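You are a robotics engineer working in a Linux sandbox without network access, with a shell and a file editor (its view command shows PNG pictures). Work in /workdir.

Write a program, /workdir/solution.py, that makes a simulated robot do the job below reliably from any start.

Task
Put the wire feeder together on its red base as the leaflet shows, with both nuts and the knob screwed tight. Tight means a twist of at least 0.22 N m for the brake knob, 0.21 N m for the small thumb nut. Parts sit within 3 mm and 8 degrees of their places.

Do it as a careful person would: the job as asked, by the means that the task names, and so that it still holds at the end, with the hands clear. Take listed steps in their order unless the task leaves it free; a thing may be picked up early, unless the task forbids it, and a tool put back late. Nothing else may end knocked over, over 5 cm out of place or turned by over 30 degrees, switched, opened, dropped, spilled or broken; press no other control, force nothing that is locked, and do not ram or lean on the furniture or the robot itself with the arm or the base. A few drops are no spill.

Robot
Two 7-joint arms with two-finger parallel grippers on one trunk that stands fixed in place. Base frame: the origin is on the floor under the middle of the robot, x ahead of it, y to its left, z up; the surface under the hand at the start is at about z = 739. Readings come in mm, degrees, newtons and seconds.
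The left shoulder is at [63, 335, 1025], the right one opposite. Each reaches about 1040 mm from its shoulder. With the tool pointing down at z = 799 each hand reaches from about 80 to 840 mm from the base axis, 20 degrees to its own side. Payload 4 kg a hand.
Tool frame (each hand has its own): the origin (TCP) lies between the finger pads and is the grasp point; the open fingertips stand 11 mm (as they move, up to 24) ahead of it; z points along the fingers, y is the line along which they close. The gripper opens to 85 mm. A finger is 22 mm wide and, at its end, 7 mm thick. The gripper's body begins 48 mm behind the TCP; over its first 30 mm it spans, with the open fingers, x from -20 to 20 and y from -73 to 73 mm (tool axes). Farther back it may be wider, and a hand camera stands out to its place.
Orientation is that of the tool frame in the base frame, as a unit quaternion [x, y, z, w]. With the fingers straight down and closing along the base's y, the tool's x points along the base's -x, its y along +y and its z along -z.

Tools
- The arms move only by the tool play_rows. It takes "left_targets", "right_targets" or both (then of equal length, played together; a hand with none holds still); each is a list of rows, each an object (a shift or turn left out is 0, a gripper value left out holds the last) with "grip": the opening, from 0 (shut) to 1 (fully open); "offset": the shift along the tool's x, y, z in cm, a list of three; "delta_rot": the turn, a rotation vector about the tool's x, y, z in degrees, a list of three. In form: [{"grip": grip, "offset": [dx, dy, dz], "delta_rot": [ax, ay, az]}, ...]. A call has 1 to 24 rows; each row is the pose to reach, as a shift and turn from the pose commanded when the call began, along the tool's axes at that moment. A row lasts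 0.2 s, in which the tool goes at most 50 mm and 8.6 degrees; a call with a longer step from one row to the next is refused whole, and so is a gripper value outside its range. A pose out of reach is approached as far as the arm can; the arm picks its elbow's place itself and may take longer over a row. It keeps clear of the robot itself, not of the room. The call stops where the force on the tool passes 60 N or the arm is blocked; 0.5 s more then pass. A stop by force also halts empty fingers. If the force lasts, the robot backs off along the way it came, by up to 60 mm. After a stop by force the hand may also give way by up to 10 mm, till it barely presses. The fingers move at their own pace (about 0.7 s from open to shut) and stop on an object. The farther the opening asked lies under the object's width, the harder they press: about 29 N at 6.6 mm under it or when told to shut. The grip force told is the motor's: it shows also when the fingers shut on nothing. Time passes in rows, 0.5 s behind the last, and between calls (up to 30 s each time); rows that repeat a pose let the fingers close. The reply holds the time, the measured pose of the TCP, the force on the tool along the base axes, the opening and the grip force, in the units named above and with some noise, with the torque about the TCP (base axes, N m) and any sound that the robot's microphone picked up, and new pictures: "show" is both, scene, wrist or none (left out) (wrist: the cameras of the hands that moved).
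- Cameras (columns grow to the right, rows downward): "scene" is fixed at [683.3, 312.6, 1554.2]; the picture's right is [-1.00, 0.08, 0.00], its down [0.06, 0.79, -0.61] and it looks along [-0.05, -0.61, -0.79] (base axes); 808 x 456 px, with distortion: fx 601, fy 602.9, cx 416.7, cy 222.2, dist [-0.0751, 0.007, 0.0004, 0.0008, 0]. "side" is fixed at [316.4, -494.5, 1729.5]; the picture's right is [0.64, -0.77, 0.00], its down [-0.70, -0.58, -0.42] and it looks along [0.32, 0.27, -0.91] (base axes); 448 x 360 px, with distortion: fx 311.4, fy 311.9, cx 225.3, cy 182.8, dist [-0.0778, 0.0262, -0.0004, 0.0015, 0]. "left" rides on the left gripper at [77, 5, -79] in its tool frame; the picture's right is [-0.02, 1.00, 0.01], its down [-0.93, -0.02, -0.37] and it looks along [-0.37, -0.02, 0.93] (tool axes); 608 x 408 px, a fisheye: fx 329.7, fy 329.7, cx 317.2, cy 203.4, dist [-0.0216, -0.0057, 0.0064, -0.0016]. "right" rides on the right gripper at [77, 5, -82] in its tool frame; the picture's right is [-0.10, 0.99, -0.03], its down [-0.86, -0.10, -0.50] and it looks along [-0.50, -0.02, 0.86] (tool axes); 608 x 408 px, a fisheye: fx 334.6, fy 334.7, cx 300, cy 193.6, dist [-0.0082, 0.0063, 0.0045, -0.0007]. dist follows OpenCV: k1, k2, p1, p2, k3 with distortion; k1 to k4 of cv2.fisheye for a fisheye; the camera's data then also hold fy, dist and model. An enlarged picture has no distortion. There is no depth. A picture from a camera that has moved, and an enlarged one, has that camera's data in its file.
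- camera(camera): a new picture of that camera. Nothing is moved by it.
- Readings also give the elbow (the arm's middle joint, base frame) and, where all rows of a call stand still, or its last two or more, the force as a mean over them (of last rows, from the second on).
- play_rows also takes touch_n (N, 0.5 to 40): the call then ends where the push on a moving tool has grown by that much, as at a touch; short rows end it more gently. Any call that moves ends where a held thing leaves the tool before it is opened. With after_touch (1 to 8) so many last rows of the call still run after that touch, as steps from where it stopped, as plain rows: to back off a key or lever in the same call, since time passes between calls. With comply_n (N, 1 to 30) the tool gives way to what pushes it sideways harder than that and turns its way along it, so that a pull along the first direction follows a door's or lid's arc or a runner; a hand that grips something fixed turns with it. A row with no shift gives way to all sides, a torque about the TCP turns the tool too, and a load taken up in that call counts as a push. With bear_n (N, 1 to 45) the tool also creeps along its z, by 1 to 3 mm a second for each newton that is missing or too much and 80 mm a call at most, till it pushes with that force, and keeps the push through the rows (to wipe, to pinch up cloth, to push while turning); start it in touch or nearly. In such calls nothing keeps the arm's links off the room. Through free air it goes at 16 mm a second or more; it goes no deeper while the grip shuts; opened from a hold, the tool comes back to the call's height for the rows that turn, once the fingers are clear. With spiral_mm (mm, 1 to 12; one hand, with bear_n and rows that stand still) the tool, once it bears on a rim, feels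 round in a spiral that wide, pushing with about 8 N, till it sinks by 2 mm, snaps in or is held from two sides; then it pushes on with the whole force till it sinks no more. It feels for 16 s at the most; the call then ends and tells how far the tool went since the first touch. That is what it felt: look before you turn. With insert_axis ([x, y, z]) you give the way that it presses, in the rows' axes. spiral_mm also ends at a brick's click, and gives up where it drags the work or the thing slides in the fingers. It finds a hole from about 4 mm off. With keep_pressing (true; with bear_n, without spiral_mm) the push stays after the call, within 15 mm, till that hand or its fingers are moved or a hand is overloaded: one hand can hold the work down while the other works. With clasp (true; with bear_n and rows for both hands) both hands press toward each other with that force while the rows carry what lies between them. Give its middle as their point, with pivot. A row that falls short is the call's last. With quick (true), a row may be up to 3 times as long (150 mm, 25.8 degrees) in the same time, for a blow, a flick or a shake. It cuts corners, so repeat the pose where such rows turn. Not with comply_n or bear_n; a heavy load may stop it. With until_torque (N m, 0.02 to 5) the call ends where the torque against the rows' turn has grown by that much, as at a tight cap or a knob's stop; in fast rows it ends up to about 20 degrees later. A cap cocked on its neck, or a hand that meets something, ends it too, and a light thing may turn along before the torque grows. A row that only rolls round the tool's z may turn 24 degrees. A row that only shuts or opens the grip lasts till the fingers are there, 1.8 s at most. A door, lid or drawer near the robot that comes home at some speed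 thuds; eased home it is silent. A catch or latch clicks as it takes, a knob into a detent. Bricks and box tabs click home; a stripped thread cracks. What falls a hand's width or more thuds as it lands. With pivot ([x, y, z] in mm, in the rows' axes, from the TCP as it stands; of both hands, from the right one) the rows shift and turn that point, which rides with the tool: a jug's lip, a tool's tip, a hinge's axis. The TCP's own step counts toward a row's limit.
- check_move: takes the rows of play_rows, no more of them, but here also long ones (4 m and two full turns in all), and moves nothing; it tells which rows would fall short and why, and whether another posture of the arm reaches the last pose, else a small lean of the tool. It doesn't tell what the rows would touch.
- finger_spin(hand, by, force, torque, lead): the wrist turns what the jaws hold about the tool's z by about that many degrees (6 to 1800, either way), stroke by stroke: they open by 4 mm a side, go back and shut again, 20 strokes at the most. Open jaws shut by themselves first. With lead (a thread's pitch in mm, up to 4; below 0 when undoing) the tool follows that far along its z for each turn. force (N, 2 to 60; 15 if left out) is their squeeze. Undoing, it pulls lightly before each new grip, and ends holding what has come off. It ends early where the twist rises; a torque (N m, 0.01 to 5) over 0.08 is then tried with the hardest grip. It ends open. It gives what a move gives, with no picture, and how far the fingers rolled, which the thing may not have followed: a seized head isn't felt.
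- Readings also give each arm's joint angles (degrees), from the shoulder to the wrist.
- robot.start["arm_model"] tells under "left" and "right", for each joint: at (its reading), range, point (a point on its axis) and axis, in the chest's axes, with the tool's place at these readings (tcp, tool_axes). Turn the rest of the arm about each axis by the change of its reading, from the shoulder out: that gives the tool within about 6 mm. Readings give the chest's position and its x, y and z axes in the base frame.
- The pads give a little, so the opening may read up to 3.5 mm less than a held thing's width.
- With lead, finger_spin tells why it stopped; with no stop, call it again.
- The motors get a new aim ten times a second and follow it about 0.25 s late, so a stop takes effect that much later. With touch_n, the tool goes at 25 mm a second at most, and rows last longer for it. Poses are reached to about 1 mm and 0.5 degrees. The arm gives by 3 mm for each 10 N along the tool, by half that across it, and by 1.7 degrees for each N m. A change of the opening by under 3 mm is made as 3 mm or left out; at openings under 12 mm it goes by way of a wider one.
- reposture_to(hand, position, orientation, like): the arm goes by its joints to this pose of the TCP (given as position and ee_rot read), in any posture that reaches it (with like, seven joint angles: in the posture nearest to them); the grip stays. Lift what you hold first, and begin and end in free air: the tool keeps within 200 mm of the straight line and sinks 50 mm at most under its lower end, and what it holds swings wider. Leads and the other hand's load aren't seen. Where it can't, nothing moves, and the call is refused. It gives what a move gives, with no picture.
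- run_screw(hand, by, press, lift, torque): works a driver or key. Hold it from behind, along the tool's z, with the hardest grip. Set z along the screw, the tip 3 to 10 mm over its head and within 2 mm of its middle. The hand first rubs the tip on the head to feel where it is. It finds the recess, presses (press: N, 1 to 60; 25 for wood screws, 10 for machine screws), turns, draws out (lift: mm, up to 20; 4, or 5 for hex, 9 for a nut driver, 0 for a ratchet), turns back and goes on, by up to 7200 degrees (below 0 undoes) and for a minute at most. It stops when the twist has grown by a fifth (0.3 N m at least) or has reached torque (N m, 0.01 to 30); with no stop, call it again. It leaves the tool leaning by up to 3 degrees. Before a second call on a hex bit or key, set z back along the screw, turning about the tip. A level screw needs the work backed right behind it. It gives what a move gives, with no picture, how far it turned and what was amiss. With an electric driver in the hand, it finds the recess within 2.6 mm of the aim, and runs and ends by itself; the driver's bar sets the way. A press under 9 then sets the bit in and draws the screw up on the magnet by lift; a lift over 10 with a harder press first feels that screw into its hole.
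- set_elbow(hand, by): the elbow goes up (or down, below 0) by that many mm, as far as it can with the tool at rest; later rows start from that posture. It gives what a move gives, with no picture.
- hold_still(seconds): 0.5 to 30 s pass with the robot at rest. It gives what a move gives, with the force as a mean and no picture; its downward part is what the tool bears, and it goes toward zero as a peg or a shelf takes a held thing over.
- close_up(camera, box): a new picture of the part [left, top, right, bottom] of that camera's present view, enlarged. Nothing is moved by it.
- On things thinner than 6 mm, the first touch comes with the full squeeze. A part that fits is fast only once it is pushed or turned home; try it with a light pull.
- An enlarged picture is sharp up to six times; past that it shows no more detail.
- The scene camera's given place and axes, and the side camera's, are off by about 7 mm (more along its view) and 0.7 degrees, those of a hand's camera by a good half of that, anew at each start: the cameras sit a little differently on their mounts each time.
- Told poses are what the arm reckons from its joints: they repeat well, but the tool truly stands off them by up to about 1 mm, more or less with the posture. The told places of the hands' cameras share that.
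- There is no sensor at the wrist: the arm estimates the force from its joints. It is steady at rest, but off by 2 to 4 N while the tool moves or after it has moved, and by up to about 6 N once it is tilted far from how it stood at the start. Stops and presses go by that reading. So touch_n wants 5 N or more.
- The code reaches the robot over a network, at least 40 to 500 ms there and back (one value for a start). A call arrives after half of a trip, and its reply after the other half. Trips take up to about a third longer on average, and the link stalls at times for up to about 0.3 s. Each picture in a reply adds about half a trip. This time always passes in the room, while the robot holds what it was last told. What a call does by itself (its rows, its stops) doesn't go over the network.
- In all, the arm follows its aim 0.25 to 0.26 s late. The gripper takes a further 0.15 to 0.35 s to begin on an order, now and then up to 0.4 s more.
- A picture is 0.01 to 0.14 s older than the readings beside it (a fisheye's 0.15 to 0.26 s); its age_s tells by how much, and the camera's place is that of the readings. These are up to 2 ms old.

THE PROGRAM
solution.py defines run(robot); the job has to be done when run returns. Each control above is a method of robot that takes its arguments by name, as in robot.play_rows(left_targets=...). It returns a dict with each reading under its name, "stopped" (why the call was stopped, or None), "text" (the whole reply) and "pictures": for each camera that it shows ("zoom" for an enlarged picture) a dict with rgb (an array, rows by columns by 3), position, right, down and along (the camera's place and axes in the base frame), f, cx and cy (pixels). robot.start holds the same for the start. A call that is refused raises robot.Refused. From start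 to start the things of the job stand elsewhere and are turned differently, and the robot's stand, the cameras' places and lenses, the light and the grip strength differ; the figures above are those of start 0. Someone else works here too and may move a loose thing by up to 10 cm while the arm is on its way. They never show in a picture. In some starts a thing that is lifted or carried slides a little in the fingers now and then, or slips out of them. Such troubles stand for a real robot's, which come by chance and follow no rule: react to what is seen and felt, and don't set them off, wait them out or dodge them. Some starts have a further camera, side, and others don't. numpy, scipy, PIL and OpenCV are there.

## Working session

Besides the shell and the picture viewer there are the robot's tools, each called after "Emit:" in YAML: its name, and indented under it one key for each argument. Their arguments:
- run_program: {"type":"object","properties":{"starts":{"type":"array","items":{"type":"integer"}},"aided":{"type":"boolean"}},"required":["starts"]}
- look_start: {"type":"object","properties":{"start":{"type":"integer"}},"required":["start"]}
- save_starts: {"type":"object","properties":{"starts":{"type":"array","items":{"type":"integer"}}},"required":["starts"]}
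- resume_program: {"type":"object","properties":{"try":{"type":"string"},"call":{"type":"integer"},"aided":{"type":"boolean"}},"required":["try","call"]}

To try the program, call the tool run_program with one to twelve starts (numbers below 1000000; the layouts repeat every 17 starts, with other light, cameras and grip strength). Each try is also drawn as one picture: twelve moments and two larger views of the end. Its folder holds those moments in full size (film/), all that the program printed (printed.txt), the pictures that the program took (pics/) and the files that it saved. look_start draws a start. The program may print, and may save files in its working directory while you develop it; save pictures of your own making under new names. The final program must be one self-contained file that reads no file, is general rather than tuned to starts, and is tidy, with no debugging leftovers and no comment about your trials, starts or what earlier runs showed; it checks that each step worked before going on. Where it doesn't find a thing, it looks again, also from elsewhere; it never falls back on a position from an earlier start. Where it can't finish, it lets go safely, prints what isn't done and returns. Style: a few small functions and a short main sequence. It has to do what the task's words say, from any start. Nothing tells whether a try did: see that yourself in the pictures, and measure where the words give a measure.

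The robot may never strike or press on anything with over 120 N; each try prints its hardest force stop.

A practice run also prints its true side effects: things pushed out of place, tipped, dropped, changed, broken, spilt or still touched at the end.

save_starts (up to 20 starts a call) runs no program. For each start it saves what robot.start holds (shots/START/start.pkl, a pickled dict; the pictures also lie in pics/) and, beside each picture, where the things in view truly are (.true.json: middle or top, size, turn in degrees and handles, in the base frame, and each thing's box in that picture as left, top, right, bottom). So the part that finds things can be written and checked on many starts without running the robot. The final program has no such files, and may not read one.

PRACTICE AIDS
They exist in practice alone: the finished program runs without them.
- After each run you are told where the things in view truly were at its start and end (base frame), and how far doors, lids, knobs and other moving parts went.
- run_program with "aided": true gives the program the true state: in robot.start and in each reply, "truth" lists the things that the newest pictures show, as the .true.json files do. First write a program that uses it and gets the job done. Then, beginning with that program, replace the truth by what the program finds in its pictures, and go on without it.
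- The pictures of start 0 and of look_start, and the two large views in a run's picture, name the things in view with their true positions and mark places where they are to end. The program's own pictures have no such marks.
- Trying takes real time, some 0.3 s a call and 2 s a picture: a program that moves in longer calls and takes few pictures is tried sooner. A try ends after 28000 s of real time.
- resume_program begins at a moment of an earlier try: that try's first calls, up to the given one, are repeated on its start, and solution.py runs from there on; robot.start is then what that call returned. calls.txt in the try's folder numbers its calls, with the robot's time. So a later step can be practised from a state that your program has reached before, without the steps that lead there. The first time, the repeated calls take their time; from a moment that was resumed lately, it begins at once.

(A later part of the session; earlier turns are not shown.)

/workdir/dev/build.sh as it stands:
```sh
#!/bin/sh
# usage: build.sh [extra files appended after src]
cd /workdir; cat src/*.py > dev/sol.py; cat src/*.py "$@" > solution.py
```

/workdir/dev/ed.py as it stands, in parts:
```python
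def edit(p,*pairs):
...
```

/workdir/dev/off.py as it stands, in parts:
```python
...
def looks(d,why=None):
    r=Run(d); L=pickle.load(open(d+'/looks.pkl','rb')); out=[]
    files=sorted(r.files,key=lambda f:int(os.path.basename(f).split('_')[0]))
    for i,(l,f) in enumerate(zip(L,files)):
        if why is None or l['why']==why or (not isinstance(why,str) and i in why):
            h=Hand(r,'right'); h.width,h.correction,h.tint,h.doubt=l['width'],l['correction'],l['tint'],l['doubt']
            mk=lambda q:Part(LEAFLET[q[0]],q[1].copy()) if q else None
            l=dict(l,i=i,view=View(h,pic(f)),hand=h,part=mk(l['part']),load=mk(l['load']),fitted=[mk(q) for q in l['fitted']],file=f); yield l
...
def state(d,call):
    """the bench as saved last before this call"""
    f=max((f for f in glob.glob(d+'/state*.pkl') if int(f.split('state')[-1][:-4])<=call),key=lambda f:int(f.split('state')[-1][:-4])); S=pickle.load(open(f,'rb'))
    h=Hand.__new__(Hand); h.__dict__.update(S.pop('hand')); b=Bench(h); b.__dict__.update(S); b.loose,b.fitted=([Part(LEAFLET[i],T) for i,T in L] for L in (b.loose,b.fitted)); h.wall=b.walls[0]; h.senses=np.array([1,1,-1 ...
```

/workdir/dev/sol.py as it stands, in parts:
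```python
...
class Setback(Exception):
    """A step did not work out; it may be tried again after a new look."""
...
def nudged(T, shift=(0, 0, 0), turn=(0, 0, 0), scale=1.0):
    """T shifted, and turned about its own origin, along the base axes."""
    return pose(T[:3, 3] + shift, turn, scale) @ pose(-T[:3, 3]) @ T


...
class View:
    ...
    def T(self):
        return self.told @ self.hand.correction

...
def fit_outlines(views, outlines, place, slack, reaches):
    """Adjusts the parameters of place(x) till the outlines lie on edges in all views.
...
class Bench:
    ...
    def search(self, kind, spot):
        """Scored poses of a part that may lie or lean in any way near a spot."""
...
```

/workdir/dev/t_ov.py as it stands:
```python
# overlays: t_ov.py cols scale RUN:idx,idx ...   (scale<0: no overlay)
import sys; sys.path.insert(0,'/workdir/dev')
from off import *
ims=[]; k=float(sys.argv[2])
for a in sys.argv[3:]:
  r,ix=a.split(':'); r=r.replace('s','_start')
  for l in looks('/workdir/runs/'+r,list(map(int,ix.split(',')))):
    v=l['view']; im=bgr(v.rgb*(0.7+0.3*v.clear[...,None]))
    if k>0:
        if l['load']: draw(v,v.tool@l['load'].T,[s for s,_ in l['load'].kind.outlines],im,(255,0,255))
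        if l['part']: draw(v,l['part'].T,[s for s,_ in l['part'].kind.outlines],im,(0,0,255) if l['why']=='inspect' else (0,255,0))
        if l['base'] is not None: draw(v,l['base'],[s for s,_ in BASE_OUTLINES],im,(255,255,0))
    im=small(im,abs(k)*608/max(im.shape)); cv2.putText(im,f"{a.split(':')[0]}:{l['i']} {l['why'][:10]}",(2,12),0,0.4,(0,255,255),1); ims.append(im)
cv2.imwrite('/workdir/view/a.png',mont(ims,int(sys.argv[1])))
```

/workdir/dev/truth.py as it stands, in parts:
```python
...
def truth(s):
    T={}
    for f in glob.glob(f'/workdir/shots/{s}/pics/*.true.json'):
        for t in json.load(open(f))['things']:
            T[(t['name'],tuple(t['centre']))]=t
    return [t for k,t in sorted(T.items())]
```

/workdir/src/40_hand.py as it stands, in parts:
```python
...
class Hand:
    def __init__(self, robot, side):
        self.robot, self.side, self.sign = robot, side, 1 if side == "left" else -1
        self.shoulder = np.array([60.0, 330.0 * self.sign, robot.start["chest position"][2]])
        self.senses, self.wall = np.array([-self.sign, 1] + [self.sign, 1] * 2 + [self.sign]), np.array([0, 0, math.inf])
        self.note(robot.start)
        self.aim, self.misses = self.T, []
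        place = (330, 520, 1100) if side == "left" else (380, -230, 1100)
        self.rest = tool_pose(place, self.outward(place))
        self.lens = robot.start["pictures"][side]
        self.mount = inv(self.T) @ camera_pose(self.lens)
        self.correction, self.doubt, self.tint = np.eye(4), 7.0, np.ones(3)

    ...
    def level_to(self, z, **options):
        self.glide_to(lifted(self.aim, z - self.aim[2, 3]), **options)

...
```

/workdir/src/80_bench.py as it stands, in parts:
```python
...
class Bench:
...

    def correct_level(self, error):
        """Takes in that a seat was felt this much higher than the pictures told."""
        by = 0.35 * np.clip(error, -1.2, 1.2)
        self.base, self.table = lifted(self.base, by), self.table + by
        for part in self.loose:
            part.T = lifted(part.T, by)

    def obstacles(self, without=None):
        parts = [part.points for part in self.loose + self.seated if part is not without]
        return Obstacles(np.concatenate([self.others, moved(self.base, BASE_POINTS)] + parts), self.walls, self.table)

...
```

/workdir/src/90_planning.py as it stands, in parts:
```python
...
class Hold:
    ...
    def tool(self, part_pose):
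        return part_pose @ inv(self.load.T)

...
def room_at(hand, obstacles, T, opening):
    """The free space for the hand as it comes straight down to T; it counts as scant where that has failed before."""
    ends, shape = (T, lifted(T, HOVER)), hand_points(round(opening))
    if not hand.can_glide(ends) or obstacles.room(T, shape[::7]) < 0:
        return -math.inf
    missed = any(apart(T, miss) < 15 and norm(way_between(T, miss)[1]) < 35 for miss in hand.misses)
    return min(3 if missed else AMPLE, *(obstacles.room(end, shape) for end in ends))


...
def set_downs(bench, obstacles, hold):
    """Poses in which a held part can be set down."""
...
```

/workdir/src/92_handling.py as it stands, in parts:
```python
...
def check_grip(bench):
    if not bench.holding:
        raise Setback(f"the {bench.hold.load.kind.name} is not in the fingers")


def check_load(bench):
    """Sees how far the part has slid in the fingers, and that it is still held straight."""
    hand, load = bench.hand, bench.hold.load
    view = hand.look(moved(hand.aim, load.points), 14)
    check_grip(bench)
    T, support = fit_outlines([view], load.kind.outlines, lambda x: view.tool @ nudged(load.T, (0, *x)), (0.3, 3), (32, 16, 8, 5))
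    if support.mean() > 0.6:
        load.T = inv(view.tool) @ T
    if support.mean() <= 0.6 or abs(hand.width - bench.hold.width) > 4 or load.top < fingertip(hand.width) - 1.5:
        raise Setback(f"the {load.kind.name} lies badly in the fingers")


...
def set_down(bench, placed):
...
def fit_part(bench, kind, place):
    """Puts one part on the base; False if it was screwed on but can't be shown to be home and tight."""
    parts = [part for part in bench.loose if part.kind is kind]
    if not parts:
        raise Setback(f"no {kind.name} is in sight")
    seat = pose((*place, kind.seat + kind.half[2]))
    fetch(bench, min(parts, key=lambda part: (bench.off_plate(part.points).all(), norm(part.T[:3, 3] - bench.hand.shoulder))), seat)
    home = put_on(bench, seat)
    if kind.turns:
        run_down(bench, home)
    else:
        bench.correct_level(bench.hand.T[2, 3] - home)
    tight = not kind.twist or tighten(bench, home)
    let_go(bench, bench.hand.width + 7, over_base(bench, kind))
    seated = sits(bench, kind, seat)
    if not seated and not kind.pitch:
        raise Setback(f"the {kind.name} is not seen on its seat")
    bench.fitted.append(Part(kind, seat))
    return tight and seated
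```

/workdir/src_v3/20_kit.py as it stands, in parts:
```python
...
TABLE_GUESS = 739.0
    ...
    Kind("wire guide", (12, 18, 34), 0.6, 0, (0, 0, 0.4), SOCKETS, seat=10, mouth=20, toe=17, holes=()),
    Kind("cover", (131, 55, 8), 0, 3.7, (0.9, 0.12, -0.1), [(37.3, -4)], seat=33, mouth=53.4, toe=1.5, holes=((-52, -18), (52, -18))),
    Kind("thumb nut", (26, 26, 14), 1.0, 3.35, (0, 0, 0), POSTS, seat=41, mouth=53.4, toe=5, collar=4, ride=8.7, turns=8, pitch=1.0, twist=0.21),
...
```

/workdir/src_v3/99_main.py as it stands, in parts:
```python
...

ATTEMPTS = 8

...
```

```bash
cd /workdir && sed -i 's/self\.misses/self.tried/; s/hand\.misses/hand.tried/g; s/missed = any(apart(T, miss) < 15 and norm(way_between(T, miss)\[1\]) < 35 for miss in/tried = any(apart(T, other) < 15 and norm(way_between(T, other)[1]) < 35 for other in/; s/3 if missed/3 if tried/; s/where that has failed before/where that was tried in vain/' src/*.py && dev/build.sh dev/dbg.py && python dev/t_ov.py 6 0.5 036s58:95,89,112 032s26:229 026s43:81 040s61:79
```

```text
(no output)
```

View /workdir/view/a.png

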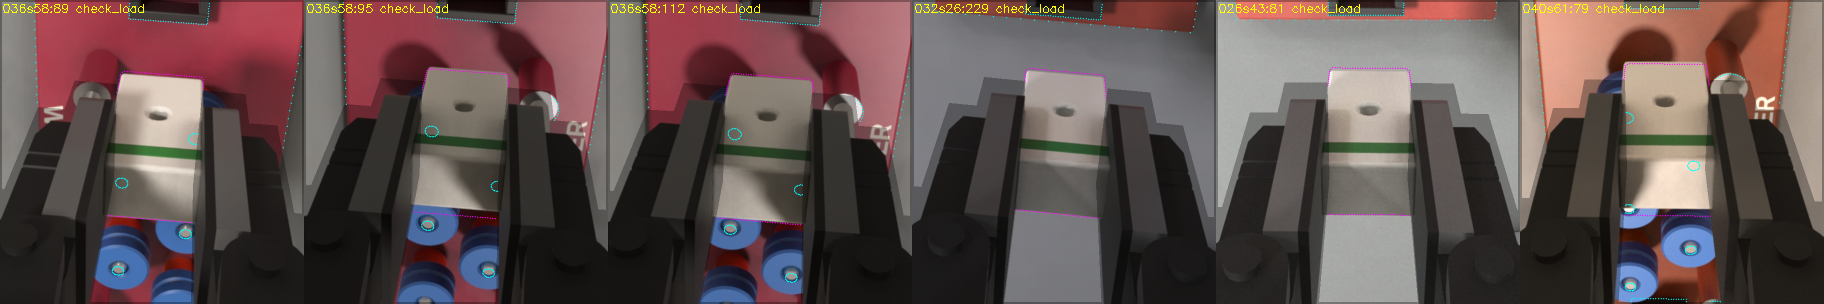

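```bash
cd /workdir && cat > /tmp/t.py <<'E'
import sys; sys.path.insert(0,'/workdir/dev')
from off import *
S={}
for d in sorted(glob.glob('runs/026*')+glob.glob('runs/036*')+glob.glob('runs/04*')):
    for l in looks(d,'check_load'):
        v,p=l['view'],l['load']
        if p.kind.round and l['i']%3: continue
        r=[fit_outlines([v],p.kind.outlines,lambda x:v.tool@nudged(p.T,(0,*x),(0,t,0)),(0.3,3),R)[1].mean() for R in ((32,16,8,5),(32,16,9)) for t in (0,12)]
        S.setdefault(p.kind.name,[]).append(r)
for k,r in S.items(): r=np.array(r); print(k,len(r),'true min',r[:,::2].min(0),'median',np.median(r[:,::2],0),'tilted median',np.median(r[:,1::2],0),'max',r[:,1::2].max(0))
E
python /tmp/t.py
```

```text
brass bush 27 true min [0.81 0.93] median [0.96 0.94] tilted median [0.6  0.76] max [0.7  0.81]
roller 26 true min [0.73 0.91] median [0.98 0.98] tilted median [0.43 0.61] max [0.52 0.69]
wire guide 28 true min [0.56 0.6 ] median [0.98 0.99] tilted median [0.57 0.64] max [0.7  0.86]
cover 10 true min [0.81 0.91] median [0.94 0.94] tilted median [0.39 0.42] max [0.43 0.54]
thumb nut 8 true min [0.82 0.87] median [0.91 0.91] tilted median [0.56 0.59] max [0.66 0.75]
pressure ring 5 true min [0.68 0.87] median [0.93 0.95] tilted median [0.63 0.74] max [0.66 0.81]
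spool 3 true min [0.8 0.9] median [0.96 0.94] tilted median [0.41 0.51] max [0.54 0.57]
cork ring 4 true min [0.98 0.95] median [0.99 0.99] tilted median [0.5  0.62] max [0.55 0.64]
brake knob 1 true min [0.97 0.95] median [0.97 0.95] tilted median [0.44 0.53] max [0.44 0.53]
```

```bash
cd /workdir && sed -i 's/if support.mean() > 0.6:/if support.mean() > 0.48:/; s/if support.mean() <= 0.6 or/if support.mean() <= 0.48 or/' src/92_handling.py && dev/build.sh dev/dbg.py && python -c "import solution" && dev/both.sh dev/t_plan.py c
```

```text
0 67 12s 1s
1 65 17s 1s | guide(982,-29)t48 l0 r12 p17
2 65 16s 1s | cover(825,-192)t20 l0 r13 p14
3 71 37s 1s | cover(782,-44)t15 l0 r13 DRAG168 | cover(717,112)t15 l0 r13 DRAG156 | spool(741,314)t42 l0 r13 p14 |  knob(804,331)t60 l0 r13 p14
4 68 17s 1s
5 71 15s 1s | spool(885,81)t55 l0 r13 p14
6 69 14s 1s |  bush(758,273)t42 l0 r13 p14 | cover(727,-44)t10 l0 r13 p14
7 73 17s 1s | cover(753,-362)t48 l0 r11 p8
8 56 13s 1s |  bush(736,-104)t0 l0 r6 p14
9 73 14s 1s
10 67 20s 1s | cover(775,-408)t0 l0 r13 DRAG36 | cover(742,-394)t42 l0 r13 p14
11 78 17s 1s
12 69 14s 1s | oller(670,-661)t0 l0 r3 p14 | cover(544,-214)t0 l0 r12 p8 | b nut(722,-204)t0 l0 r7 p14
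13 67 21s 1s | spool(961,-98)t42 l0 r5 DRAG180
14 73 18s 1s | oller(881,-476)t42 l0 r5 p8
15 60 16s 1s |  bush(772,-394)t0 l0 r5 p14 | cover(729,-282)t0 l0 r12 p8
16 64 21s 1s | cover(413,-347)t-10 l0 r13 p14
```

Emit:
run_program:
  starts: [82,71,36,38,39,40]

```text
start 82: the program ran to its end; ended at 1713 s after 813 calls; force stops 0; side effects: none; picture: runs/042_start82/film.png
truly, at the start (base frame, mm): feeder base middle [622.0, -200.0, 774.0], turned -92.0 degrees; cork brake ring middle [792.0, -69.0, 742.0], turned -101.0 degrees; feed spool middle [761.0, 22.0, 752.0], turned 112.0 degrees; wide pressure ring middle [535.0, -269.0, 742.0], turned -52.0 degrees; brass bush middle [585.0, -369.0, 742.0], turned 124.0 degrees; grooved roller middle [867.0, 93.0, 743.0], turned -135.0 degrees; brass bush middle [418.0, -378.0, 742.0], turned -125.0 degrees; grooved roller middle [644.0, -426.0, 743.0], turned 44.0 degrees; brass bush middle [640.0, -469.0, 742.0], turned -134.0 degrees; grooved roller middle [559.0, 86.0, 743.0], turned -121.0 degrees; brass bush middle [456.0, -362.0, 742.0], turned -59.0 degrees; grooved roller middle [505.0, -81.0, 743.0], turned -22.0 degrees; brass bush middle [436.0, 23.0, 742.0], turned 51.0 degrees; grooved roller middle [881.0, -475.0, 743.0], turned 136.0 degrees; wire guide middle [516.0, 12.0, 755.0], turned 112.0 degrees; wire guide middle [737.0, -391.0, 755.0], turned -9.0 degrees
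truly, at the end (base frame, mm): feeder base middle [621.0, -199.0, 774.0], turned -92.0 degrees; cork brake ring middle [625.0, -100.0, 752.0], turned -91.0 degrees; feed spool middle [625.0, -101.0, 772.0], turned 124.0 degrees; wide pressure ring middle [625.0, -101.0, 792.0], turned 23.0 degrees; brass bush middle [607.0, -258.0, 752.0], turned -126.0 degrees; grooved roller middle [630.0, -280.0, 764.0], turned 164.0 degrees; brass bush middle [633.0, -197.0, 752.0], turned -104.0 degrees; grooved roller middle [609.0, -216.0, 764.0], turned 126.0 degrees; brass bush middle [630.0, -280.0, 752.0], turned -62.0 degrees; grooved roller middle [631.0, -238.0, 764.0], turned 94.0 degrees; brass bush middle [609.0, -216.0, 752.0], turned 7.0 degrees; grooved roller middle [633.0, -197.0, 764.0], turned -39.0 degrees; brass bush middle [632.0, -238.0, 752.0], turned 20.0 degrees; grooved roller middle [607.0, -259.0, 764.0], turned -160.0 degrees; wire guide middle [623.0, -151.0, 765.0], turned 88.0 degrees; wire guide middle [616.0, -326.0, 765.0], turned 88.0 degrees
The feeder is put together and tight.
fitted 19 calls 813 time 1712.7 elbow 117

start 71: the program ran to its end; ended at 1930 s after 941 calls; force stops 0; side effects: none; picture: runs/042_start71/film.png
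truly, at the start (base frame, mm): feeder base middle [571.0, -40.0, 773.0], turned -8.0 degrees; cork brake ring middle [665.0, -149.0, 739.0], turned -126.0 degrees; feed spool middle [740.0, 312.0, 750.0], turned 97.0 degrees; wide pressure ring middle [764.0, -219.0, 739.0], turned -19.0 degrees; brass bush middle [640.0, 203.0, 739.0], turned -69.0 degrees; grooved roller middle [614.0, 290.0, 740.0], turned 180.0 degrees; brass bush middle [841.0, -201.0, 739.0], turned 140.0 degrees; grooved roller middle [599.0, -249.0, 740.0], turned 142.0 degrees; brass bush middle [724.0, -257.0, 739.0], turned 122.0 degrees; grooved roller middle [535.0, -253.0, 740.0], turned 93.0 degrees; brass bush middle [766.0, 155.0, 739.0], turned -134.0 degrees; grooved roller middle [655.0, -296.0, 740.0], turned 163.0 degrees; brass bush middle [578.0, 166.0, 739.0], turned -142.0 degrees; grooved roller middle [772.0, 87.0, 740.0], turned -156.0 degrees; wire guide middle [510.0, 231.0, 752.0], turned 98.0 degrees; wire guide middle [734.0, 227.0, 752.0], turned -154.0 degrees
truly, at the end (base frame, mm): feeder base middle [571.0, -38.0, 773.0], turned -8.0 degrees; cork brake ring middle [470.0, -22.0, 750.0], turned -155.0 degrees; feed spool middle [470.0, -23.0, 771.0], turned 88.0 degrees; wide pressure ring middle [470.0, -23.0, 792.0], turned 73.0 degrees; brass bush middle [630.0, -59.0, 750.0], turned -119.0 degrees; grooved roller middle [656.0, -38.0, 762.0], turned -178.0 degrees; brass bush middle [613.0, -31.0, 750.0], turned 149.0 degrees; grooved roller middle [588.0, -53.0, 762.0], turned 113.0 degrees; brass bush middle [570.0, -25.0, 750.0], turned 153.0 degrees; grooved roller middle [570.0, -25.0, 762.0], turned 168.0 degrees; brass bush middle [656.0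, -37.0, 750.0], turned -116.0 degrees; grooved roller middle [613.0, -31.0, 762.0], turned 170.0 degrees; brass bush middle [588.0, -52.0, 750.0], turned -168.0 degrees; grooved roller middle [631.0, -59.0, 762.0], turned 150.0 degrees; wire guide middle [522.0, -30.0, 763.0], turned 171.0 degrees; wire guide middle [700.0, -57.0, 763.0], turned 172.0 degrees
Setback: the brass bush is not where it was seen.
The feeder is put together and tight.
fitted 19 calls 941 time 1930.0 elbow 143

start 36: the program ran to its end; ended at 2490 s after 1081 calls; force stops 0; side effects: none; picture: runs/042_start36/film.png
truly, at the start (base frame, mm): feeder base middle [685.0, -219.0, 774.0], turned -102.0 degrees; cork brake ring middle [827.0, 41.0, 742.0], turned -14.0 degrees; feed spool middle [741.0, 3.0, 752.0], turned -108.0 degrees; wide pressure ring middle [554.0, -81.0, 742.0], turned 121.0 degrees; brass bush middle [503.0, -461.0, 742.0], turned 45.0 degrees; grooved roller middle [659.0, -412.0, 743.0], turned -10.0 degrees; brass bush middle [654.0, 94.0, 742.0], turned -53.0 degrees; grooved roller middle [764.0, -310.0, 743.0], turned 21.0 degrees; brass bush middle [764.0, -261.0, 742.0], turned -42.0 degrees; grooved roller middle [538.0, -318.0, 743.0], turned 109.0 degrees; brass bush middle [551.0, -531.0, 742.0], turned -119.0 degrees; grooved roller middle [709.0, -430.0, 743.0], turned -167.0 degrees; brass bush middle [484.0, -276.0, 742.0], turned 120.0 degrees; grooved roller middle [530.0, -244.0, 743.0], turned -103.0 degrees; wire guide middle [607.0, -141.0, 754.0], turned -120.0 degrees; wire guide middle [568.0, -292.0, 754.0], turned -118.0 degrees
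truly, at the end (base frame, mm): feeder base middle [685.0, -219.0, 774.0], turned -102.0 degrees; cork brake ring middle [705.0, -124.0, 752.0], turned -15.0 degrees; feed spool middle [705.0, -124.0, 772.0], turned -105.0 degrees; wide pressure ring middle [705.0, -124.0, 792.0], turned 168.0 degrees; brass bush middle [670.0, -234.0, 752.0], turned 108.0 degrees; grooved roller middle [689.0, -259.0, 764.0], turned 91.0 degrees; brass bush middle [662.0, -274.0, 752.0], turned -72.0 degrees; grooved roller middle [680.0, -299.0, 764.0], turned -21.0 degrees; brass bush middle [680.0, -299.0, 752.0], turned -45.0 degrees; grooved roller middle [670.0, -234.0, 764.0], turned 157.0 degrees; brass bush middle [689.0, -259.0, 752.0], turned -94.0 degrees; grooved roller middle [661.0, -274.0, 764.0], turned -97.0 degrees; brass bush middle [697.0, -219.0, 752.0], turned 116.0 degrees; grooved roller middle [697.0, -219.0, 764.0], turned -101.0 degrees; wire guide middle [660.0, -340.0, 765.0], turned -102.0 degrees; wire guide middle [695.0, -172.0, 765.0], turned -102.0 degrees
Setback: the brass bush is not where it was seen.
Setback: the arm was stopped: stopped (right hand): the held thing left the tool; the commanded pose is now the measured one.
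Setback: the cover is not in the fingers.
Setback: the arm was stopped: stopped (right hand): the held thing left the tool; the commanded pose is now the measured one.
Setback: the cover is not in the fingers.
Setback: the arm was stopped: stopped (right hand): the held thing left the tool; the commanded pose is now the measured one.
Setback: the cover is not in the fingers.
The feeder is put together and tight.
fitted 19 calls 1081 time 2489.9 elbow 140

start 38: the program ran to its end; ended at 1739 s after 810 calls; force stops 0; side effects: none; picture: runs/042_start38/film.png
truly, at the start (base frame, mm): feeder base middle [583.0, -213.0, 775.0], turned -86.0 degrees; cork brake ring middle [764.0, -63.0, 743.0], turned -76.0 degrees; feed spool middle [471.0, -150.0, 754.0], turned 105.0 degrees; wide pressure ring middle [550.0, -463.0, 743.0], turned 41.0 degrees; brass bush middle [740.0, -8.0, 744.0], turned -7.0 degrees; grooved roller middle [644.0, -499.0, 745.0], turned -29.0 degrees; brass bush middle [750.0, -624.0, 744.0], turned 50.0 degrees; grooved roller middle [684.0, -195.0, 745.0], turned 170.0 degrees; brass bush middle [630.0, -21.0, 744.0], turned -92.0 degrees; grooved roller middle [593.0, -500.0, 745.0], turned 91.0 degrees; brass bush middle [626.0, -457.0, 744.0], turned -116.0 degrees; grooved roller middle [557.0, 22.0, 745.0], turned -14.0 degrees; brass bush middle [388.0, -380.0, 744.0], turned 170.0 degrees; grooved roller middle [539.0, -409.0, 745.0], turned 167.0 degrees; wire guide middle [779.0, -22.0, 756.0], turned 71.0 degrees; wire guide middle [692.0, -42.0, 756.0], turned -26.0 degrees
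truly, at the end (base frame, mm): feeder base middle [582.0, -212.0, 775.0], turned -86.0 degrees; cork brake ring middle [575.0, -116.0, 753.0], turned -62.0 degrees; feed spool middle [575.0, -116.0, 773.0], turned 128.0 degrees; wide pressure ring middle [575.0, -116.0, 793.0], turned 135.0 degrees; brass bush middle [599.0, -290.0, 754.0], turned -2.0 degrees; grooved roller middle [597.0, -249.0, 765.0], turned -85.0 degrees; brass bush middle [575.0, -271.0, 754.0], turned 123.0 degrees; grooved roller middle [600.0, -290.0, 765.0], turned 130.0 degrees; brass bush middle [597.0, -249.0, 754.0], turned -116.0 degrees; grooved roller middle [572.0, -231.0, 765.0], turned 129.0 degrees; brass bush middle [571.0, -230.0, 754.0], turned -31.0 degrees; grooved roller middle [575.0, -271.0, 765.0], turned 26.0 degrees; brass bush middle [594.0, -209.0, 754.0], turned -163.0 degrees; grooved roller middle [594.0, -209.0, 765.0], turned -139.0 degrees; wire guide middle [591.0, -335.0, 766.0], turned -86.0 degrees; wire guide middle [579.0, -165.0, 766.0], turned -86.0 degrees
The feeder is put together and tight.
fitted 19 calls 810 time 1739.0 elbow 168

start 39: the program ran to its end; ended at 1822 s after 935 calls; force stops 0; side effects: none; picture: runs/042_start39/film.png
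truly, at the start (base frame, mm): feeder base middle [587.0, -121.0, 771.0], turned -95.0 degrees; cork brake ring middle [758.0, -41.0, 738.0], turned -60.0 degrees; feed spool middle [884.0, 83.0, 749.0], turned -144.0 degrees; wide pressure ring middle [580.0, -352.0, 738.0], turned -13.0 degrees; brass bush middle [697.0, 89.0, 739.0], turned 83.0 degrees; grooved roller middle [568.0, -489.0, 740.0], turned 8.0 degrees; brass bush middle [633.0, -363.0, 739.0], turned -91.0 degrees; grooved roller middle [776.0, -97.0, 740.0], turned 113.0 degrees; brass bush middle [642.0, -427.0, 739.0], turned -124.0 degrees; grooved roller middle [702.0, -333.0, 740.0], turned -163.0 degrees; brass bush middle [590.0, -436.0, 739.0], turned 25.0 degrees; grooved roller middle [442.0, -124.0, 740.0], turned -180.0 degrees; brass bush middle [524.0, -316.0, 739.0], turned 31.0 degrees; grooved roller middle [504.0, 21.0, 740.0], turned 124.0 degrees; wire guide middle [460.0, -77.0, 751.0], turned 179.0 degrees; wire guide middle [773.0, 37.0, 751.0], turned -77.0 degrees
truly, at the end (base frame, mm): feeder base middle [585.0, -120.0, 771.0], turned -95.0 degrees; cork brake ring middle [595.0, -24.0, 748.0], turned -57.0 degrees; feed spool middle [595.0, -24.0, 768.0], turned -106.0 degrees; wide pressure ring middle [595.0, -25.0, 788.0], turned 76.0 degrees; brass bush middle [590.0, -199.0, 749.0], turned 64.0 degrees; grooved roller middle [572.0, -136.0, 760.0], turned 34.0 degrees; brass bush middle [594.0, -159.0, 749.0], turned -75.0 degrees; grooved roller middle [590.0, -200.0, 760.0], turned 108.0 degrees; brass bush middle [569.0, -177.0, 749.0], turned -91.0 degrees; grooved roller middle [568.0, -176.0, 760.0], turned -130.0 degrees; brass bush middle [572.0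, -136.0, 749.0], turned 95.0 degrees; grooved roller middle [598.0, -118.0, 760.0], turned 176.0 degrees; brass bush middle [598.0, -118.0, 749.0], turned 55.0 degrees; grooved roller middle [593.0, -159.0, 760.0], turned -174.0 degrees; wire guide middle [590.0, -72.0, 761.0], turned -95.0 degrees; wire guide middle [574.0, -243.0, 761.0], turned -95.0 degrees
Setback: the fingers did not get hold of the brass bush.
Setback: the cover is not in the fingers.
The feeder is put together and tight.
fitted 19 calls 935 time 1821.4 elbow 138

start 40: the program ran to its end; ended at 1949 s after 1014 calls; force stops 0; side effects: none; picture: runs/042_start40/film.png
truly, at the start (base frame, mm): feeder base middle [483.0, -82.0, 788.0], turned 43.0 degrees; cork brake ring middle [828.0, -362.0, 753.0], turned 19.0 degrees; feed spool middle [580.0, 207.0, 765.0], turned -146.0 degrees; wide pressure ring middle [785.0, -318.0, 753.0], turned -79.0 degrees; brass bush middle [674.0, 292.0, 754.0], turned 102.0 degrees; grooved roller middle [632.0, -299.0, 755.0], turned 132.0 degrees; brass bush middle [757.0, 274.0, 754.0], turned 117.0 degrees; grooved roller middle [521.0, -297.0, 755.0], turned -161.0 degrees; brass bush middle [702.0, -395.0, 754.0], turned 167.0 degrees; grooved roller middle [566.0, 146.0, 755.0], turned 172.0 degrees; brass bush middle [559.0, -262.0, 754.0], turned 29.0 degrees; grooved roller middle [696.0, 177.0, 755.0], turned 16.0 degrees; brass bush middle [807.0, -206.0, 754.0], turned 74.0 degrees; grooved roller middle [728.0, -197.0, 755.0], turned -178.0 degrees; wire guide middle [763.0, 37.0, 767.0], turned 159.0 degrees; wire guide middle [746.0, -125.0, 767.0], turned 173.0 degrees
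truly, at the end (base frame, mm): feeder base middle [482.0, -80.0, 788.0], turned 43.0 degrees; cork brake ring middle [406.0, -150.0, 764.0], turned 82.0 degrees; feed spool middle [406.0, -150.0, 785.0], turned -162.0 degrees; wide pressure ring middle [407.0, -149.0, 806.0], turned 42.0 degrees; brass bush middle [536.0, -47.0, 765.0], turned 101.0 degrees; grooved roller middle [505.0, -77.0, 777.0], turned 153.0 degrees; brass bush middle [535.0, -14.0, 765.0], turned 86.0 degrees; grooved roller middle [472.0, -73.0, 777.0], turned 175.0 degrees; brass bush middle [505.0, -76.0, 765.0], turned 119.0 degrees; grooved roller middle [536.0, -47.0, 777.0], turned 155.0 degrees; brass bush middle [472.0, -73.0, 765.0], turned 82.0 degrees; grooved roller middle [535.0, -14.0, 777.0], turned 82.0 degrees; brass bush middle [504.0, -44.0, 765.0], turned 110.0 degrees; grooved roller middle [503.0, -43.0, 777.0], turned -134.0 degrees; wire guide middle [579.0, 9.0, 778.0], turned 43.0 degrees; wire guide middle [445.0, -114.0, 778.0], turned -137.0 degrees
Setback: the arm was stopped: stopped (right hand): the held thing left the tool; the commanded pose is now the measured one.
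Setback: the pressure ring is not in the fingers.
The feeder is put together and tight.
fitted 19 calls 1014 time 1948.5 elbow 137
```

```bash
cd /workdir && python dev/lg.py '042*' | grep -v -E "screwed True|over seat 1\.|TOUCH|SANK" | cut -c1-170 | head -70
```

```text
== 042_start36
  BUSH c131 z34 SETBACK the brass bush is not where it was seen [0.04 0.01] [0.02 0.06]
  ROLLER c257 z62 base d [-0.39 -1.81] -0.13 sup [0.81 0.17 0.24 0.46 0.06 0.32 0.26 0.72 0.66] True
  ROLLER c265 z64 base d [0.15 1.93] 0.05 sup [0.73 0.35 0.37 0.89 0.9 0.94 0.95 0.94 0.75 0.22] True
  ROLLER c267 z65 height 0.36 sup [0.37 0.45] True
  ROLLER c341 z82 base d [0.71 -0.04] 0.14 sup [0.64 0.22 0.74 0.3 0.92 0.22] True
  ROLLER c349 z84 base d [-0.04 0.25] 0.01 sup [0.67 0.22 0.77 0.35 0.96 0.34] True
  GUIDE c372 z90 height 0.49 sup [0.4] True
  COVER c403 z96 stop: reposture_to stopped: the held thing left the tool [624.1 54.7 849.5] [-0.1 -3.1 -0.9] w 18.5
  COVER c403 z96 SETBACK the arm was stopped: stopped: the held thing left the tool [1. 0.98 0.98] [0.99 0.02 0.46]
  COVER c405 z96 SETBACK the cover is not in the fingers [1. 0.98 0.98] [0.99 0.02 0.46]
  COVER c460 z111 stop: reposture_to stopped: the held thing left the tool [675.8 -165.8 849.9] [0.4 -1.8 -1.8] w 33.6
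  COVER c460 z111 SETBACK the arm was stopped: stopped: the held thing left the tool [0.84 0.86 0.98] [0.85 0.02 0.14]
  COVER c463 z111 SETBACK the cover is not in the fingers [0.84 0.86 0.98] [0.85 0.02 0.14]
  COVER c508 z125 hunt cover strangers 0.22(633,-106) 0.13(1196,340) 0.12(268,14) 0.12(1239,-340)
  COVER c523 z130 search [633. -106.] 5 views: 0.89 [669. -147.] up -1.2 lean 27
  COVER c546 z132 stop: reposture_to stopped: the held thing left the tool [620.6 -269.5 852.2] [0.8 -1.7 1.] w 24.1
  COVER c546 z132 SETBACK the arm was stopped: stopped: the held thing left the tool [0.86 0.86 0.98] [0.86 0.1 0.18]
  COVER c548 z132 SETBACK the cover is not in the fingers [0.86 0.86 0.98] [0.86 0.1 0.18]
  COVER c593 z146 hunt cover strangers 0.23(586,-214) 0.18(1299,-738) 0.16(1299,-273) 0.14(1278,-178)
  COVER c608 z151 search [586. -214.] 5 views: 0.95 [628. -247.] up -2.2 lean 25
  COVER c636 z155 load d [-0. -0.29 1.65] [-0. -0. -0.] sup [0.97 0.98 0.82] w 0.9 None
  COVER c638 z155 put_on: over seat -1.34
  COVER c644 z157 height -2.5 sup [0.74 0.9 0.7] True
  KNOB c1081 z190 END cpu 173 fitted 19
== 042_start38
  KNOB c810 z119 END cpu 70 fitted 19
== 042_start39
  BUSH c93 z24 SETBACK the fingers did not get hold of the brass bush [0.56 0.31] [0.51]
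  COVER c441 z98 stop: row 8: the held thing left the tool [700.2 -224.9 790.6] [1.1 -0.4 -0.9] w 7.9
  COVER c442 z98 SETBACK the cover is not in the fingers [0.97 0.9 0.7] [0.94 0.14 0.14]
  SPOOL c747 z134 take tilt 48 bank 0 open 14.0 q [35. 84. 0. 25. 44. 38. -63.]
  KNOB c935 z149 END cpu 109 fitted 19
== 042_start40
  BUSH c212 z43 stop: reposture_to stopped: the held thing left the tool [533.5 -5.3 859.8] [0.2 1.4 1.6] w 0.0
  BUSH c212 z43 SETBACK the arm was stopped: stopped: the held thing left the tool [0.53 0.09] [0.27]
  BUSH c257 z57 hunt brass bush strangers 0.10(210,-321) 0.10(255,243) 0.08(228,-117) 0.07(196,-141)
  BUSH c272 z62 search [566. -3.] 5 views: 0.9 [546. 12.] up 11.2 lean 88
  BUSH c276 z63 inspect [545.39 12.04] moved [-0.42 -0.1] up 0 sup [0.99 0.64] True
  BUSH c289 z64 inspect [399.1 0.81] moved [-0.9 0.81] up 0 sup [0.99 0.96] True
  COVER c520 z108 inspect [727.12 -44.36] moved [0.07 -0.71] up 1 sup [0.63 0.38 0.94] True
  RING c834 z137 stop: row 11: the held thing left the tool [609.8 -179.6 821.7] [-1.1 2.3 0.9] w 18.7
  RING c835 z137 SETBACK the pressure ring is not in the fingers [0.97 0.7] [0.96 0.75]
  KNOB c1014 z161 END cpu 134 fitted 19
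== 042_start71
  BUSH c109 z29 SETBACK the brass bush is not where it was seen [0.01 0.01] [0.01]
  GUIDE c427 z94 height -0.15 sup [0.43] True
  COVER c465 z101 SLIDE [-64.29 155.21] tilt 15
  COVER c477 z102 SLIDE [-166.56 21.93] tilt 15
  KNOB c823 z135 take tilt 60 bank 0 open 14.0 q [42. 89. 0. 25. 3. 7. -4.]
  KNOB c941 z140 END cpu 146 fitted 19
== 042_start82
  ROLLER c247 z59 take tilt 64 bank 0 open 14.0 q [-13. 71. 12. 78. 43. -44. -33.]
  GUIDE c340 z76 inspect [737.97 -391.14] moved [0.97 -0.14] up 1 sup [0.63] True
  NUT c501 z93 base d [0.65 1.84] -0.18 sup [0.97 0.69 0.7] True
  NUT c586 z96 height 0.65 sup [0.51 0.54] True
  SPOOL c652 z106 load d [-0. -0.31 0.37] [-0. 0. 0.] sup [0.53 0.94] w -0.8 None
  RING c678 z111 load d [-0. -0.32 0.2] [0. 0. -0.] sup [0.51 0.83] w -0.2 None
  KNOB c813 z118 END cpu 72 fitted 19
```

```bash
cd /workdir && awk '/COVER/{f=1} /THUMB NUT/{f=0} f' runs/042_start36/log.txt | grep -E "take|set_down|stop|inspect|glide take" | cut -c1-150; python - <<'E'
import glob,re,collections
C=collections.Counter(); N=collections.Counter()
for f in glob.glob('/workdir/runs/0[234]*/log.txt'):
    if f.split('/')[3][:3] not in ('022','025','026','031','036','040','041','042'): continue
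    for l in open(f):
        m=re.match(r'c\d+ z\d+ ([A-Z ]+) \(',l)
        if m: k=m[1]
        m=re.search(r'take tilt (-?\d+)',l)
        if m: key=(k,abs(int(m[1]))>0); N[key]+=1
        if 'stop:' in l and 'left the tool' in l: C[key]+=1
print({k:(C[k],N[k]) for k in sorted(N)})
E
```

```text
c397 z96 inspect [827.29 -193.3] moved [1.99 1.] up 1 sup [1. 0.98 0.98] True
c397 z96 take tilt 20 bank 0 open 14.0 q [15. 71. -0. 38. 14. 55. -43.]
c401 z96 .glide take off [0.19 -0.07 0.28] rot [0.01 0.17 0.12] F [0.4, -0.4, -0.3] q3 -0.8
c401 z96 set_down [604.7 60. 743.78] 1
c403 z96 stop: reposture_to stopped (right hand): the held thing left the tool [624.1 54.7 849.5] [-0.1 -3.1 -0.9] w 18.5
c403 z96 SETBACK the arm was stopped: stopped (right hand): the held thing left the tool; the commanded pose is now the measured one [1. 0.98 0.98] [0
c404 z96 set_down [604.7 60. 743.78] 1
c454 z111 inspect [617.08 50.97] moved [1.38 0.73] up 1 sup [0.84 0.86 0.98] True
c454 z111 take tilt 0 bank 0 open 14.0 q [34. 66. 0. 47. -0. 67. 19.]
c458 z111 .glide take off [0.52 -0.27 -0.15] rot [-0.21 0.15 0.21] F [-0.1, -1.3, -3.2] q3 -1.2
c460 z111 stop: reposture_to stopped (right hand): the held thing left the tool [675.8 -165.8 849.9] [0.4 -1.8 -1.8] w 33.6
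c460 z111 SETBACK the arm was stopped: stopped (right hand): the held thing left the tool; the commanded pose is now the measured one [0.84 0.86 0.98]
c461 z111 set_down [574.7 70. 743.78] 1
c527 z131 inspect [669.11 -147.29] moved [-0.04 0.11] up 1 sup [0.99 0.82 0.71] True
c527 z131 take tilt 0 bank -13 open 14.0 q [20. 52. 0. 80. -0. 36. -89.]
c531 z131 .glide take off [-0.16 -0.43 0.26] rot [0.14 0.01 -0.09] F [-0.8, -1.6, -1.4] q3 1.2
c531 z131 set_down [504.7 -290. 745.91] 1
c533 z131 .glide set_down off [0.07 -0.05 -0.51] rot [-0.1 0.04 0.03] F [0.0, 0.2, -1.0] q3 0.0
c534 z131 .glide set_down off [0.67 -0.15 0.99] rot [-0.19 -0.32 0.05] F [-1.0, -0.1, 3.0] q3 0.0
c540 z132 inspect [504.37 -290.03] moved [-0.33 -0.03] up 1 sup [0.86 0.86 0.98] True
c540 z132 take tilt 0 bank 0 open 14.0 q [5. 42. 0. 106. 0. 32. -0.]
c544 z132 .glide take off [0.13 0.23 0.05] rot [-0.12 0.11 0.06] F [0.7, -1.6, -1.3] q3 -0.4
c546 z132 stop: reposture_to stopped (right hand): the held thing left the tool [620.6 -269.5 852.2] [0.8 -1.7 1.] w 24.1
c546 z132 SETBACK the arm was stopped: stopped (right hand): the held thing left the tool; the commanded pose is now the measured one [0.86 0.86 0.98]
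c547 z132 set_down [494.7 -400. 743.78] 1
c612 z152 inspect [628.41 -247.54] moved [0.16 -0.24] up 1 sup [0.92 0.98 0.94] True
c612 z152 take tilt 0 bank 1 open 14.0 q [5. 52. 0. 71. 1. 59. -69.]
c616 z152 .glide take off [-0.36 0.1 -0.08] rot [0.19 0.12 -0.15] F [0.3, -0.5, -1.9] q3 2.3
c616 z152 set_down [504.7 -290. 746.16] 1
c618 z152 .glide set_down off [-0.35 -0.14 -0.16] rot [-0.04 -0.27 -0.08] F [0.1, 0.9, -1.2] q3 -1.1
c619 z152 .glide set_down off [0.35 -0.34 -0.46] rot [-0.04 -0.27 -0.08] F [1.0, 0.7, 0.2] q3 -1.0
c625 z153 inspect [503.61 -290.62] moved [-1.08 -0.62] up 1 sup [0.86 0.78 0.98] True
c625 z153 take tilt 0 bank 0 open 14.0 q [5. 42. 0. 107. 0. 32. -0.]
c629 z153 .glide take off [0.19 0.02 0.05] rot [0. 0. 0.1] F [0.3, -0.3, -0.5] q3 -0.6
{('BRAKE KNOB', False): (0, 18), ('BRAKE KNOB', True): (0, 5), ('BRASS BUSH', False): (4, 138), ('BRASS BUSH', True): (0, 46), ('CORK RING', False): (1, 19), ('CORK RING', True): (0, 9), ('COVER', False): (4, 27), ('COVER', True): (3, 13), ('PRESSURE RING', False): (2, 21), ('PRESSURE RING', True): (0, 6), ('ROLLER', False): (2, 133), ('ROLLER', True): (1, 45), ('SPOOL', False): (1, 19), ('SPOOL', True): (0, 9), ('THUMB NUT', False): (0, 42), ('THUMB NUT', True): (0, 14), ('WIRE GUIDE', False): (0, 49), ('WIRE GUIDE', True): (0, 24)}
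```

```bash
cd /workdir && cat > /tmp/t.py <<'E'
import sys,re; sys.path.insert(0,'/workdir/dev')
from off import *
print([ (t['centre'],t['size']) for s in range(17) for t in truth(s) if 'cover' in t['name']][:3])
for d in sorted(glob.glob('runs/036*')+glob.glob('runs/04*')):
    s=int(d.split('start')[1]); F=sorted(int(f.split('state')[-1][:-4]) for f in glob.glob(d+'/state*.pkl'))
    if not F: continue
    a,b=state(d,F[0]),state(d,F[-1]); T=np.median([t['centre'][2]-5*a.scale for t in truth(s%17) if t['name']=='brass bush'])
    L=open(d+'/log.txt').read()
    ld=[float(x.split()[-1]) for x in re.findall(r'load d \[([^\]]*)',L)][:12]; ov=[float(x) for x in re.findall(r'over seat (\S+)',L)][:12]
    print(d[5:],'first %.1f last %.1f'%(a.table-T,b.table-T),'load',np.round(ld,1),'over',np.round(ov,1))
E
python /tmp/t.py | sed 's/  */ /g'
```

```text
[]
036_start44 first -0.6 last -0.6 load [-1.6 -0.6 0.1 -0.4 0.6 -0.2 -0. 0. 0.2 -0.8 0.7 0.5] over [ 0.6 0.6 0.2 0.1 -0.5 0.4 -0.3 -0.2 -0.5 0.2 -0.4 -0. ]
036_start58 first 0.0 last 1.6 load [-0.6 -1.6 -0.3 -0.6 -0.4 -0.4 -0.8 0.2 -0.3 0.6 -0.2 0.2] over [ 0.9 1.5 0.4 0.7 0.4 0.2 0.6 -0. 0.5 -0.2 0.1 -0.4]
040_start37 first 0.1 last 2.2 load [-1.2 -0.4 -1.4 -0.2 -0.8 0.3 -0.1 0.4 0.1 -0.5 1.2 -0.3] over [ 1.6 0.6 1.1 0.3 1.2 0.2 0. -0. 0.3 0.4 0.4 0.4]
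040_start47 first -0.8 last -0.7 load [-0. 0.3 -0.3 0.3 0.3 -0.2 0.2 0.4 -0.6 -0.3 0.4 0.1] over [-0.2 -0.3 -0.2 -0.4 0. 0.2 0.1 -0.2 0.6 0.1 -0.5 -0.2]
040_start48 first 0.3 last -0.5 load [ 0.5 0.6 0.1 0. 0.8 0.2 1.1 -0.4] over [-0.6 -0.4 -0.1 0.1 -0.6 -0.3 -0.9 0.5]
040_start61 first -0.7 last 0.3 load [-0.3 -0.6 -0.6 -0.2 0.4 -0.8 0.6 -0.7 -0.2 0.2 -0.3 1.8] over [ 0.3 0.6 0.6 0.2 -0.3 0.5 -0.1 0.5 0.4 -0.3 0.3 0.2]
041_start54 first 0.1 last -0.5 load [ 1.3 0.7 0.3 0.5 0.6 -0.4 -0.4 0.2 0.6 -0. 0.1 0.3] over [-0.8 -0.6 -0.3 -0.4 -0.4 0.3 0.2 -0.3 0.2 0.1 0. -0.3]
041_start65 first 0.0 last -0.7 load [0.3 0.5 0.1 0.8 0.4 0. 0.8 0.2] over [-0.5 -0.5 -0.2 -0.6 -0. 0. -0.6 0.2]
041_start75 first 0.0 last -0.4 load [-0.5 0.8 0.4 -0.1 0.8 0.2 -0.2 0.2 -0.1 0.2 0.3 2. ] over [ 0.1 -0.7 -0.5 0.5 -0.3 -0.2 -0.3 -0.5 -0.2 -0.2 -0. 0.3]
042_start36 first 0.5 last 1.8 load [-1. -0.7 -0.8 -0.4 -1. -0. -0.3 -0.4 -0.6 -0.2 -0.7 -0.4] over [ 1.3 1. 1. 0.2 1.2 -0. -0.1 0.3 0.2 0. 0.6 0.1]
042_start38 first -1.0 last -1.1 load [ 0.6 -0.9 0.2 -0.1 -0. -0.4 -0.2 0.4 0.4 0.3 -0.6 -0.2] over [-0.6 0.5 -0.6 0.2 -0.1 0.2 -0.2 -0.1 -0. -0.1 0.3 0.4]
042_start39 first -0.3 last 0.3 load [ 0.2 -0.8 0.5 0.3 -0.6 0.4 -0.1 0.2 -0. -0.1 -0. -0.3] over [-0. 0.3 0.1 -0.2 0.4 -0.3 0.2 0. -0.2 0.4 -0.2 0.2]
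042_start40 first -0.1 last -0.3 load [ 0.9 0.1 -0.6 0.6 -0.2 0.1 0.5 0.5 0.3 -0.1 0.2 -0. ] over [-0.6 -0. 0.4 -0.5 -0. 0.2 -0.5 -0.1 -0.1 0. -0.3 -0.3]
042_start71 first -1.4 last -1.5 load [ 0.2 0.5 -0.1 0.3 0.2 0.4 -0.1 1. -0.1 0.4 0.4 -0.2] over [ 0.1 -0.1 -0.2 -0.1 0.1 -0.5 0.3 -0.8 0.4 -0.4 -0.2 0. ]
042_start82 first 0.1 last 2.0 load [-1.3 0. -1. -0.1 -0.1 -0.5 -0.5 -0.9 -0.3 -0.1 -0.2 0.2] over [1.3 0.2 1.3 0.2 0.2 0.3 0.3 0.9 0.6 0.2 0.2 0.3]
```

```bash
cd /workdir && for d in runs/04*; do grep -A4 "SLIDE" $d/log.txt | grep -E "SLIDE|glide slide" | awk -v d=${d##*start} '/SLIDE/{t=$NF;n=0;next} n==0{print d,"tilt",t,$8,$14,$15,$16; n=1}' | head -4; done
```

```text
47 tilt 42 1.61] [-1.0, 0.3, 1.4]
48 tilt 42 3.8] [0.6, -1.3, 7.1]
48 tilt 42 3.8] [1.9, -0.4, 6.8]
48 tilt 28 1.07] [2.1, -2.6, 3.8]
48 tilt 42 -0.07] [2.7, -2.7, 3.9]
61 tilt 0 1.52] [-1.7, 2.3, 4.5]
54 tilt 28 3.28] [-2.6, -0.8, 5.5]
54 tilt 28 3.38] [-3.1, -0.4, 6.0]
54 tilt 15 3.08] [-0.8, 1.4, 6.6]
65 tilt 28 2.98] [-0.3, -1.5, 5.2]
65 tilt 28 2.65] [1.7, -0.8, 3.3]
65 tilt 28 -0.14] [2.0, -2.5, 1.4]
65 tilt 28 3.4] [1.6, -1.9, 5.9]
75 tilt 0 1.09] [-1.3, 0.5, 1.8]
75 tilt 0 1.44] [-1.3, -1.3, 1.4]
75 tilt 0 1.44] [0.4, -1.4, 0.7]
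75 tilt 0 1.34] [0.4, -0.8, 2.6]
71 tilt 15 2.91] [-0.4, -0.7, 5.7]
71 tilt 15 2.61] [0.7, -2.3, 5.5]
```

```bash
cd /workdir && cat > /tmp/e.py <<'E'
import sys; sys.path.insert(0,'/workdir/dev')
from ed import edit
edit('src/80_bench.py',(('    def correct_level','    def obstacles'),''))
edit('src/92_handling.py',('''    else:
        bench.correct_level(bench.hand.T[2, 3] - home)
''',''))
edit('src/20_kit.py',('toe=1.5,','toe=0.5,'))
edit('src/99_main.py',('ATTEMPTS = 8','ATTEMPTS = 10'),('''    if not bench.holding:
        bench.hold = None
    hand.level_to(max(hand.aim[2, 3], TABLE_GUESS + 120), step=5, touch_n=15)
    if bench.hold:
        placed = next(set_downs(bench, bench.obstacles(), bench.hold), None)
        if placed is None:
            raise Setback("there is no room to set it down")
        set_down(bench, placed)
''','''    hand.level_to(max(hand.aim[2, 3], TABLE_GUESS + 120), step=5, rest=2, touch_n=15)
    if not bench.holding:
        bench.hold = None
    elif placed := next(set_downs(bench, bench.obstacles(), bench.hold), None):
        set_down(bench, placed)
    else:
        raise Setback("there is no room to set it down")
'''))
E
python /tmp/e.py && dev/build.sh dev/dbg.py && python -c "import solution"
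```

```text
(no output)
```

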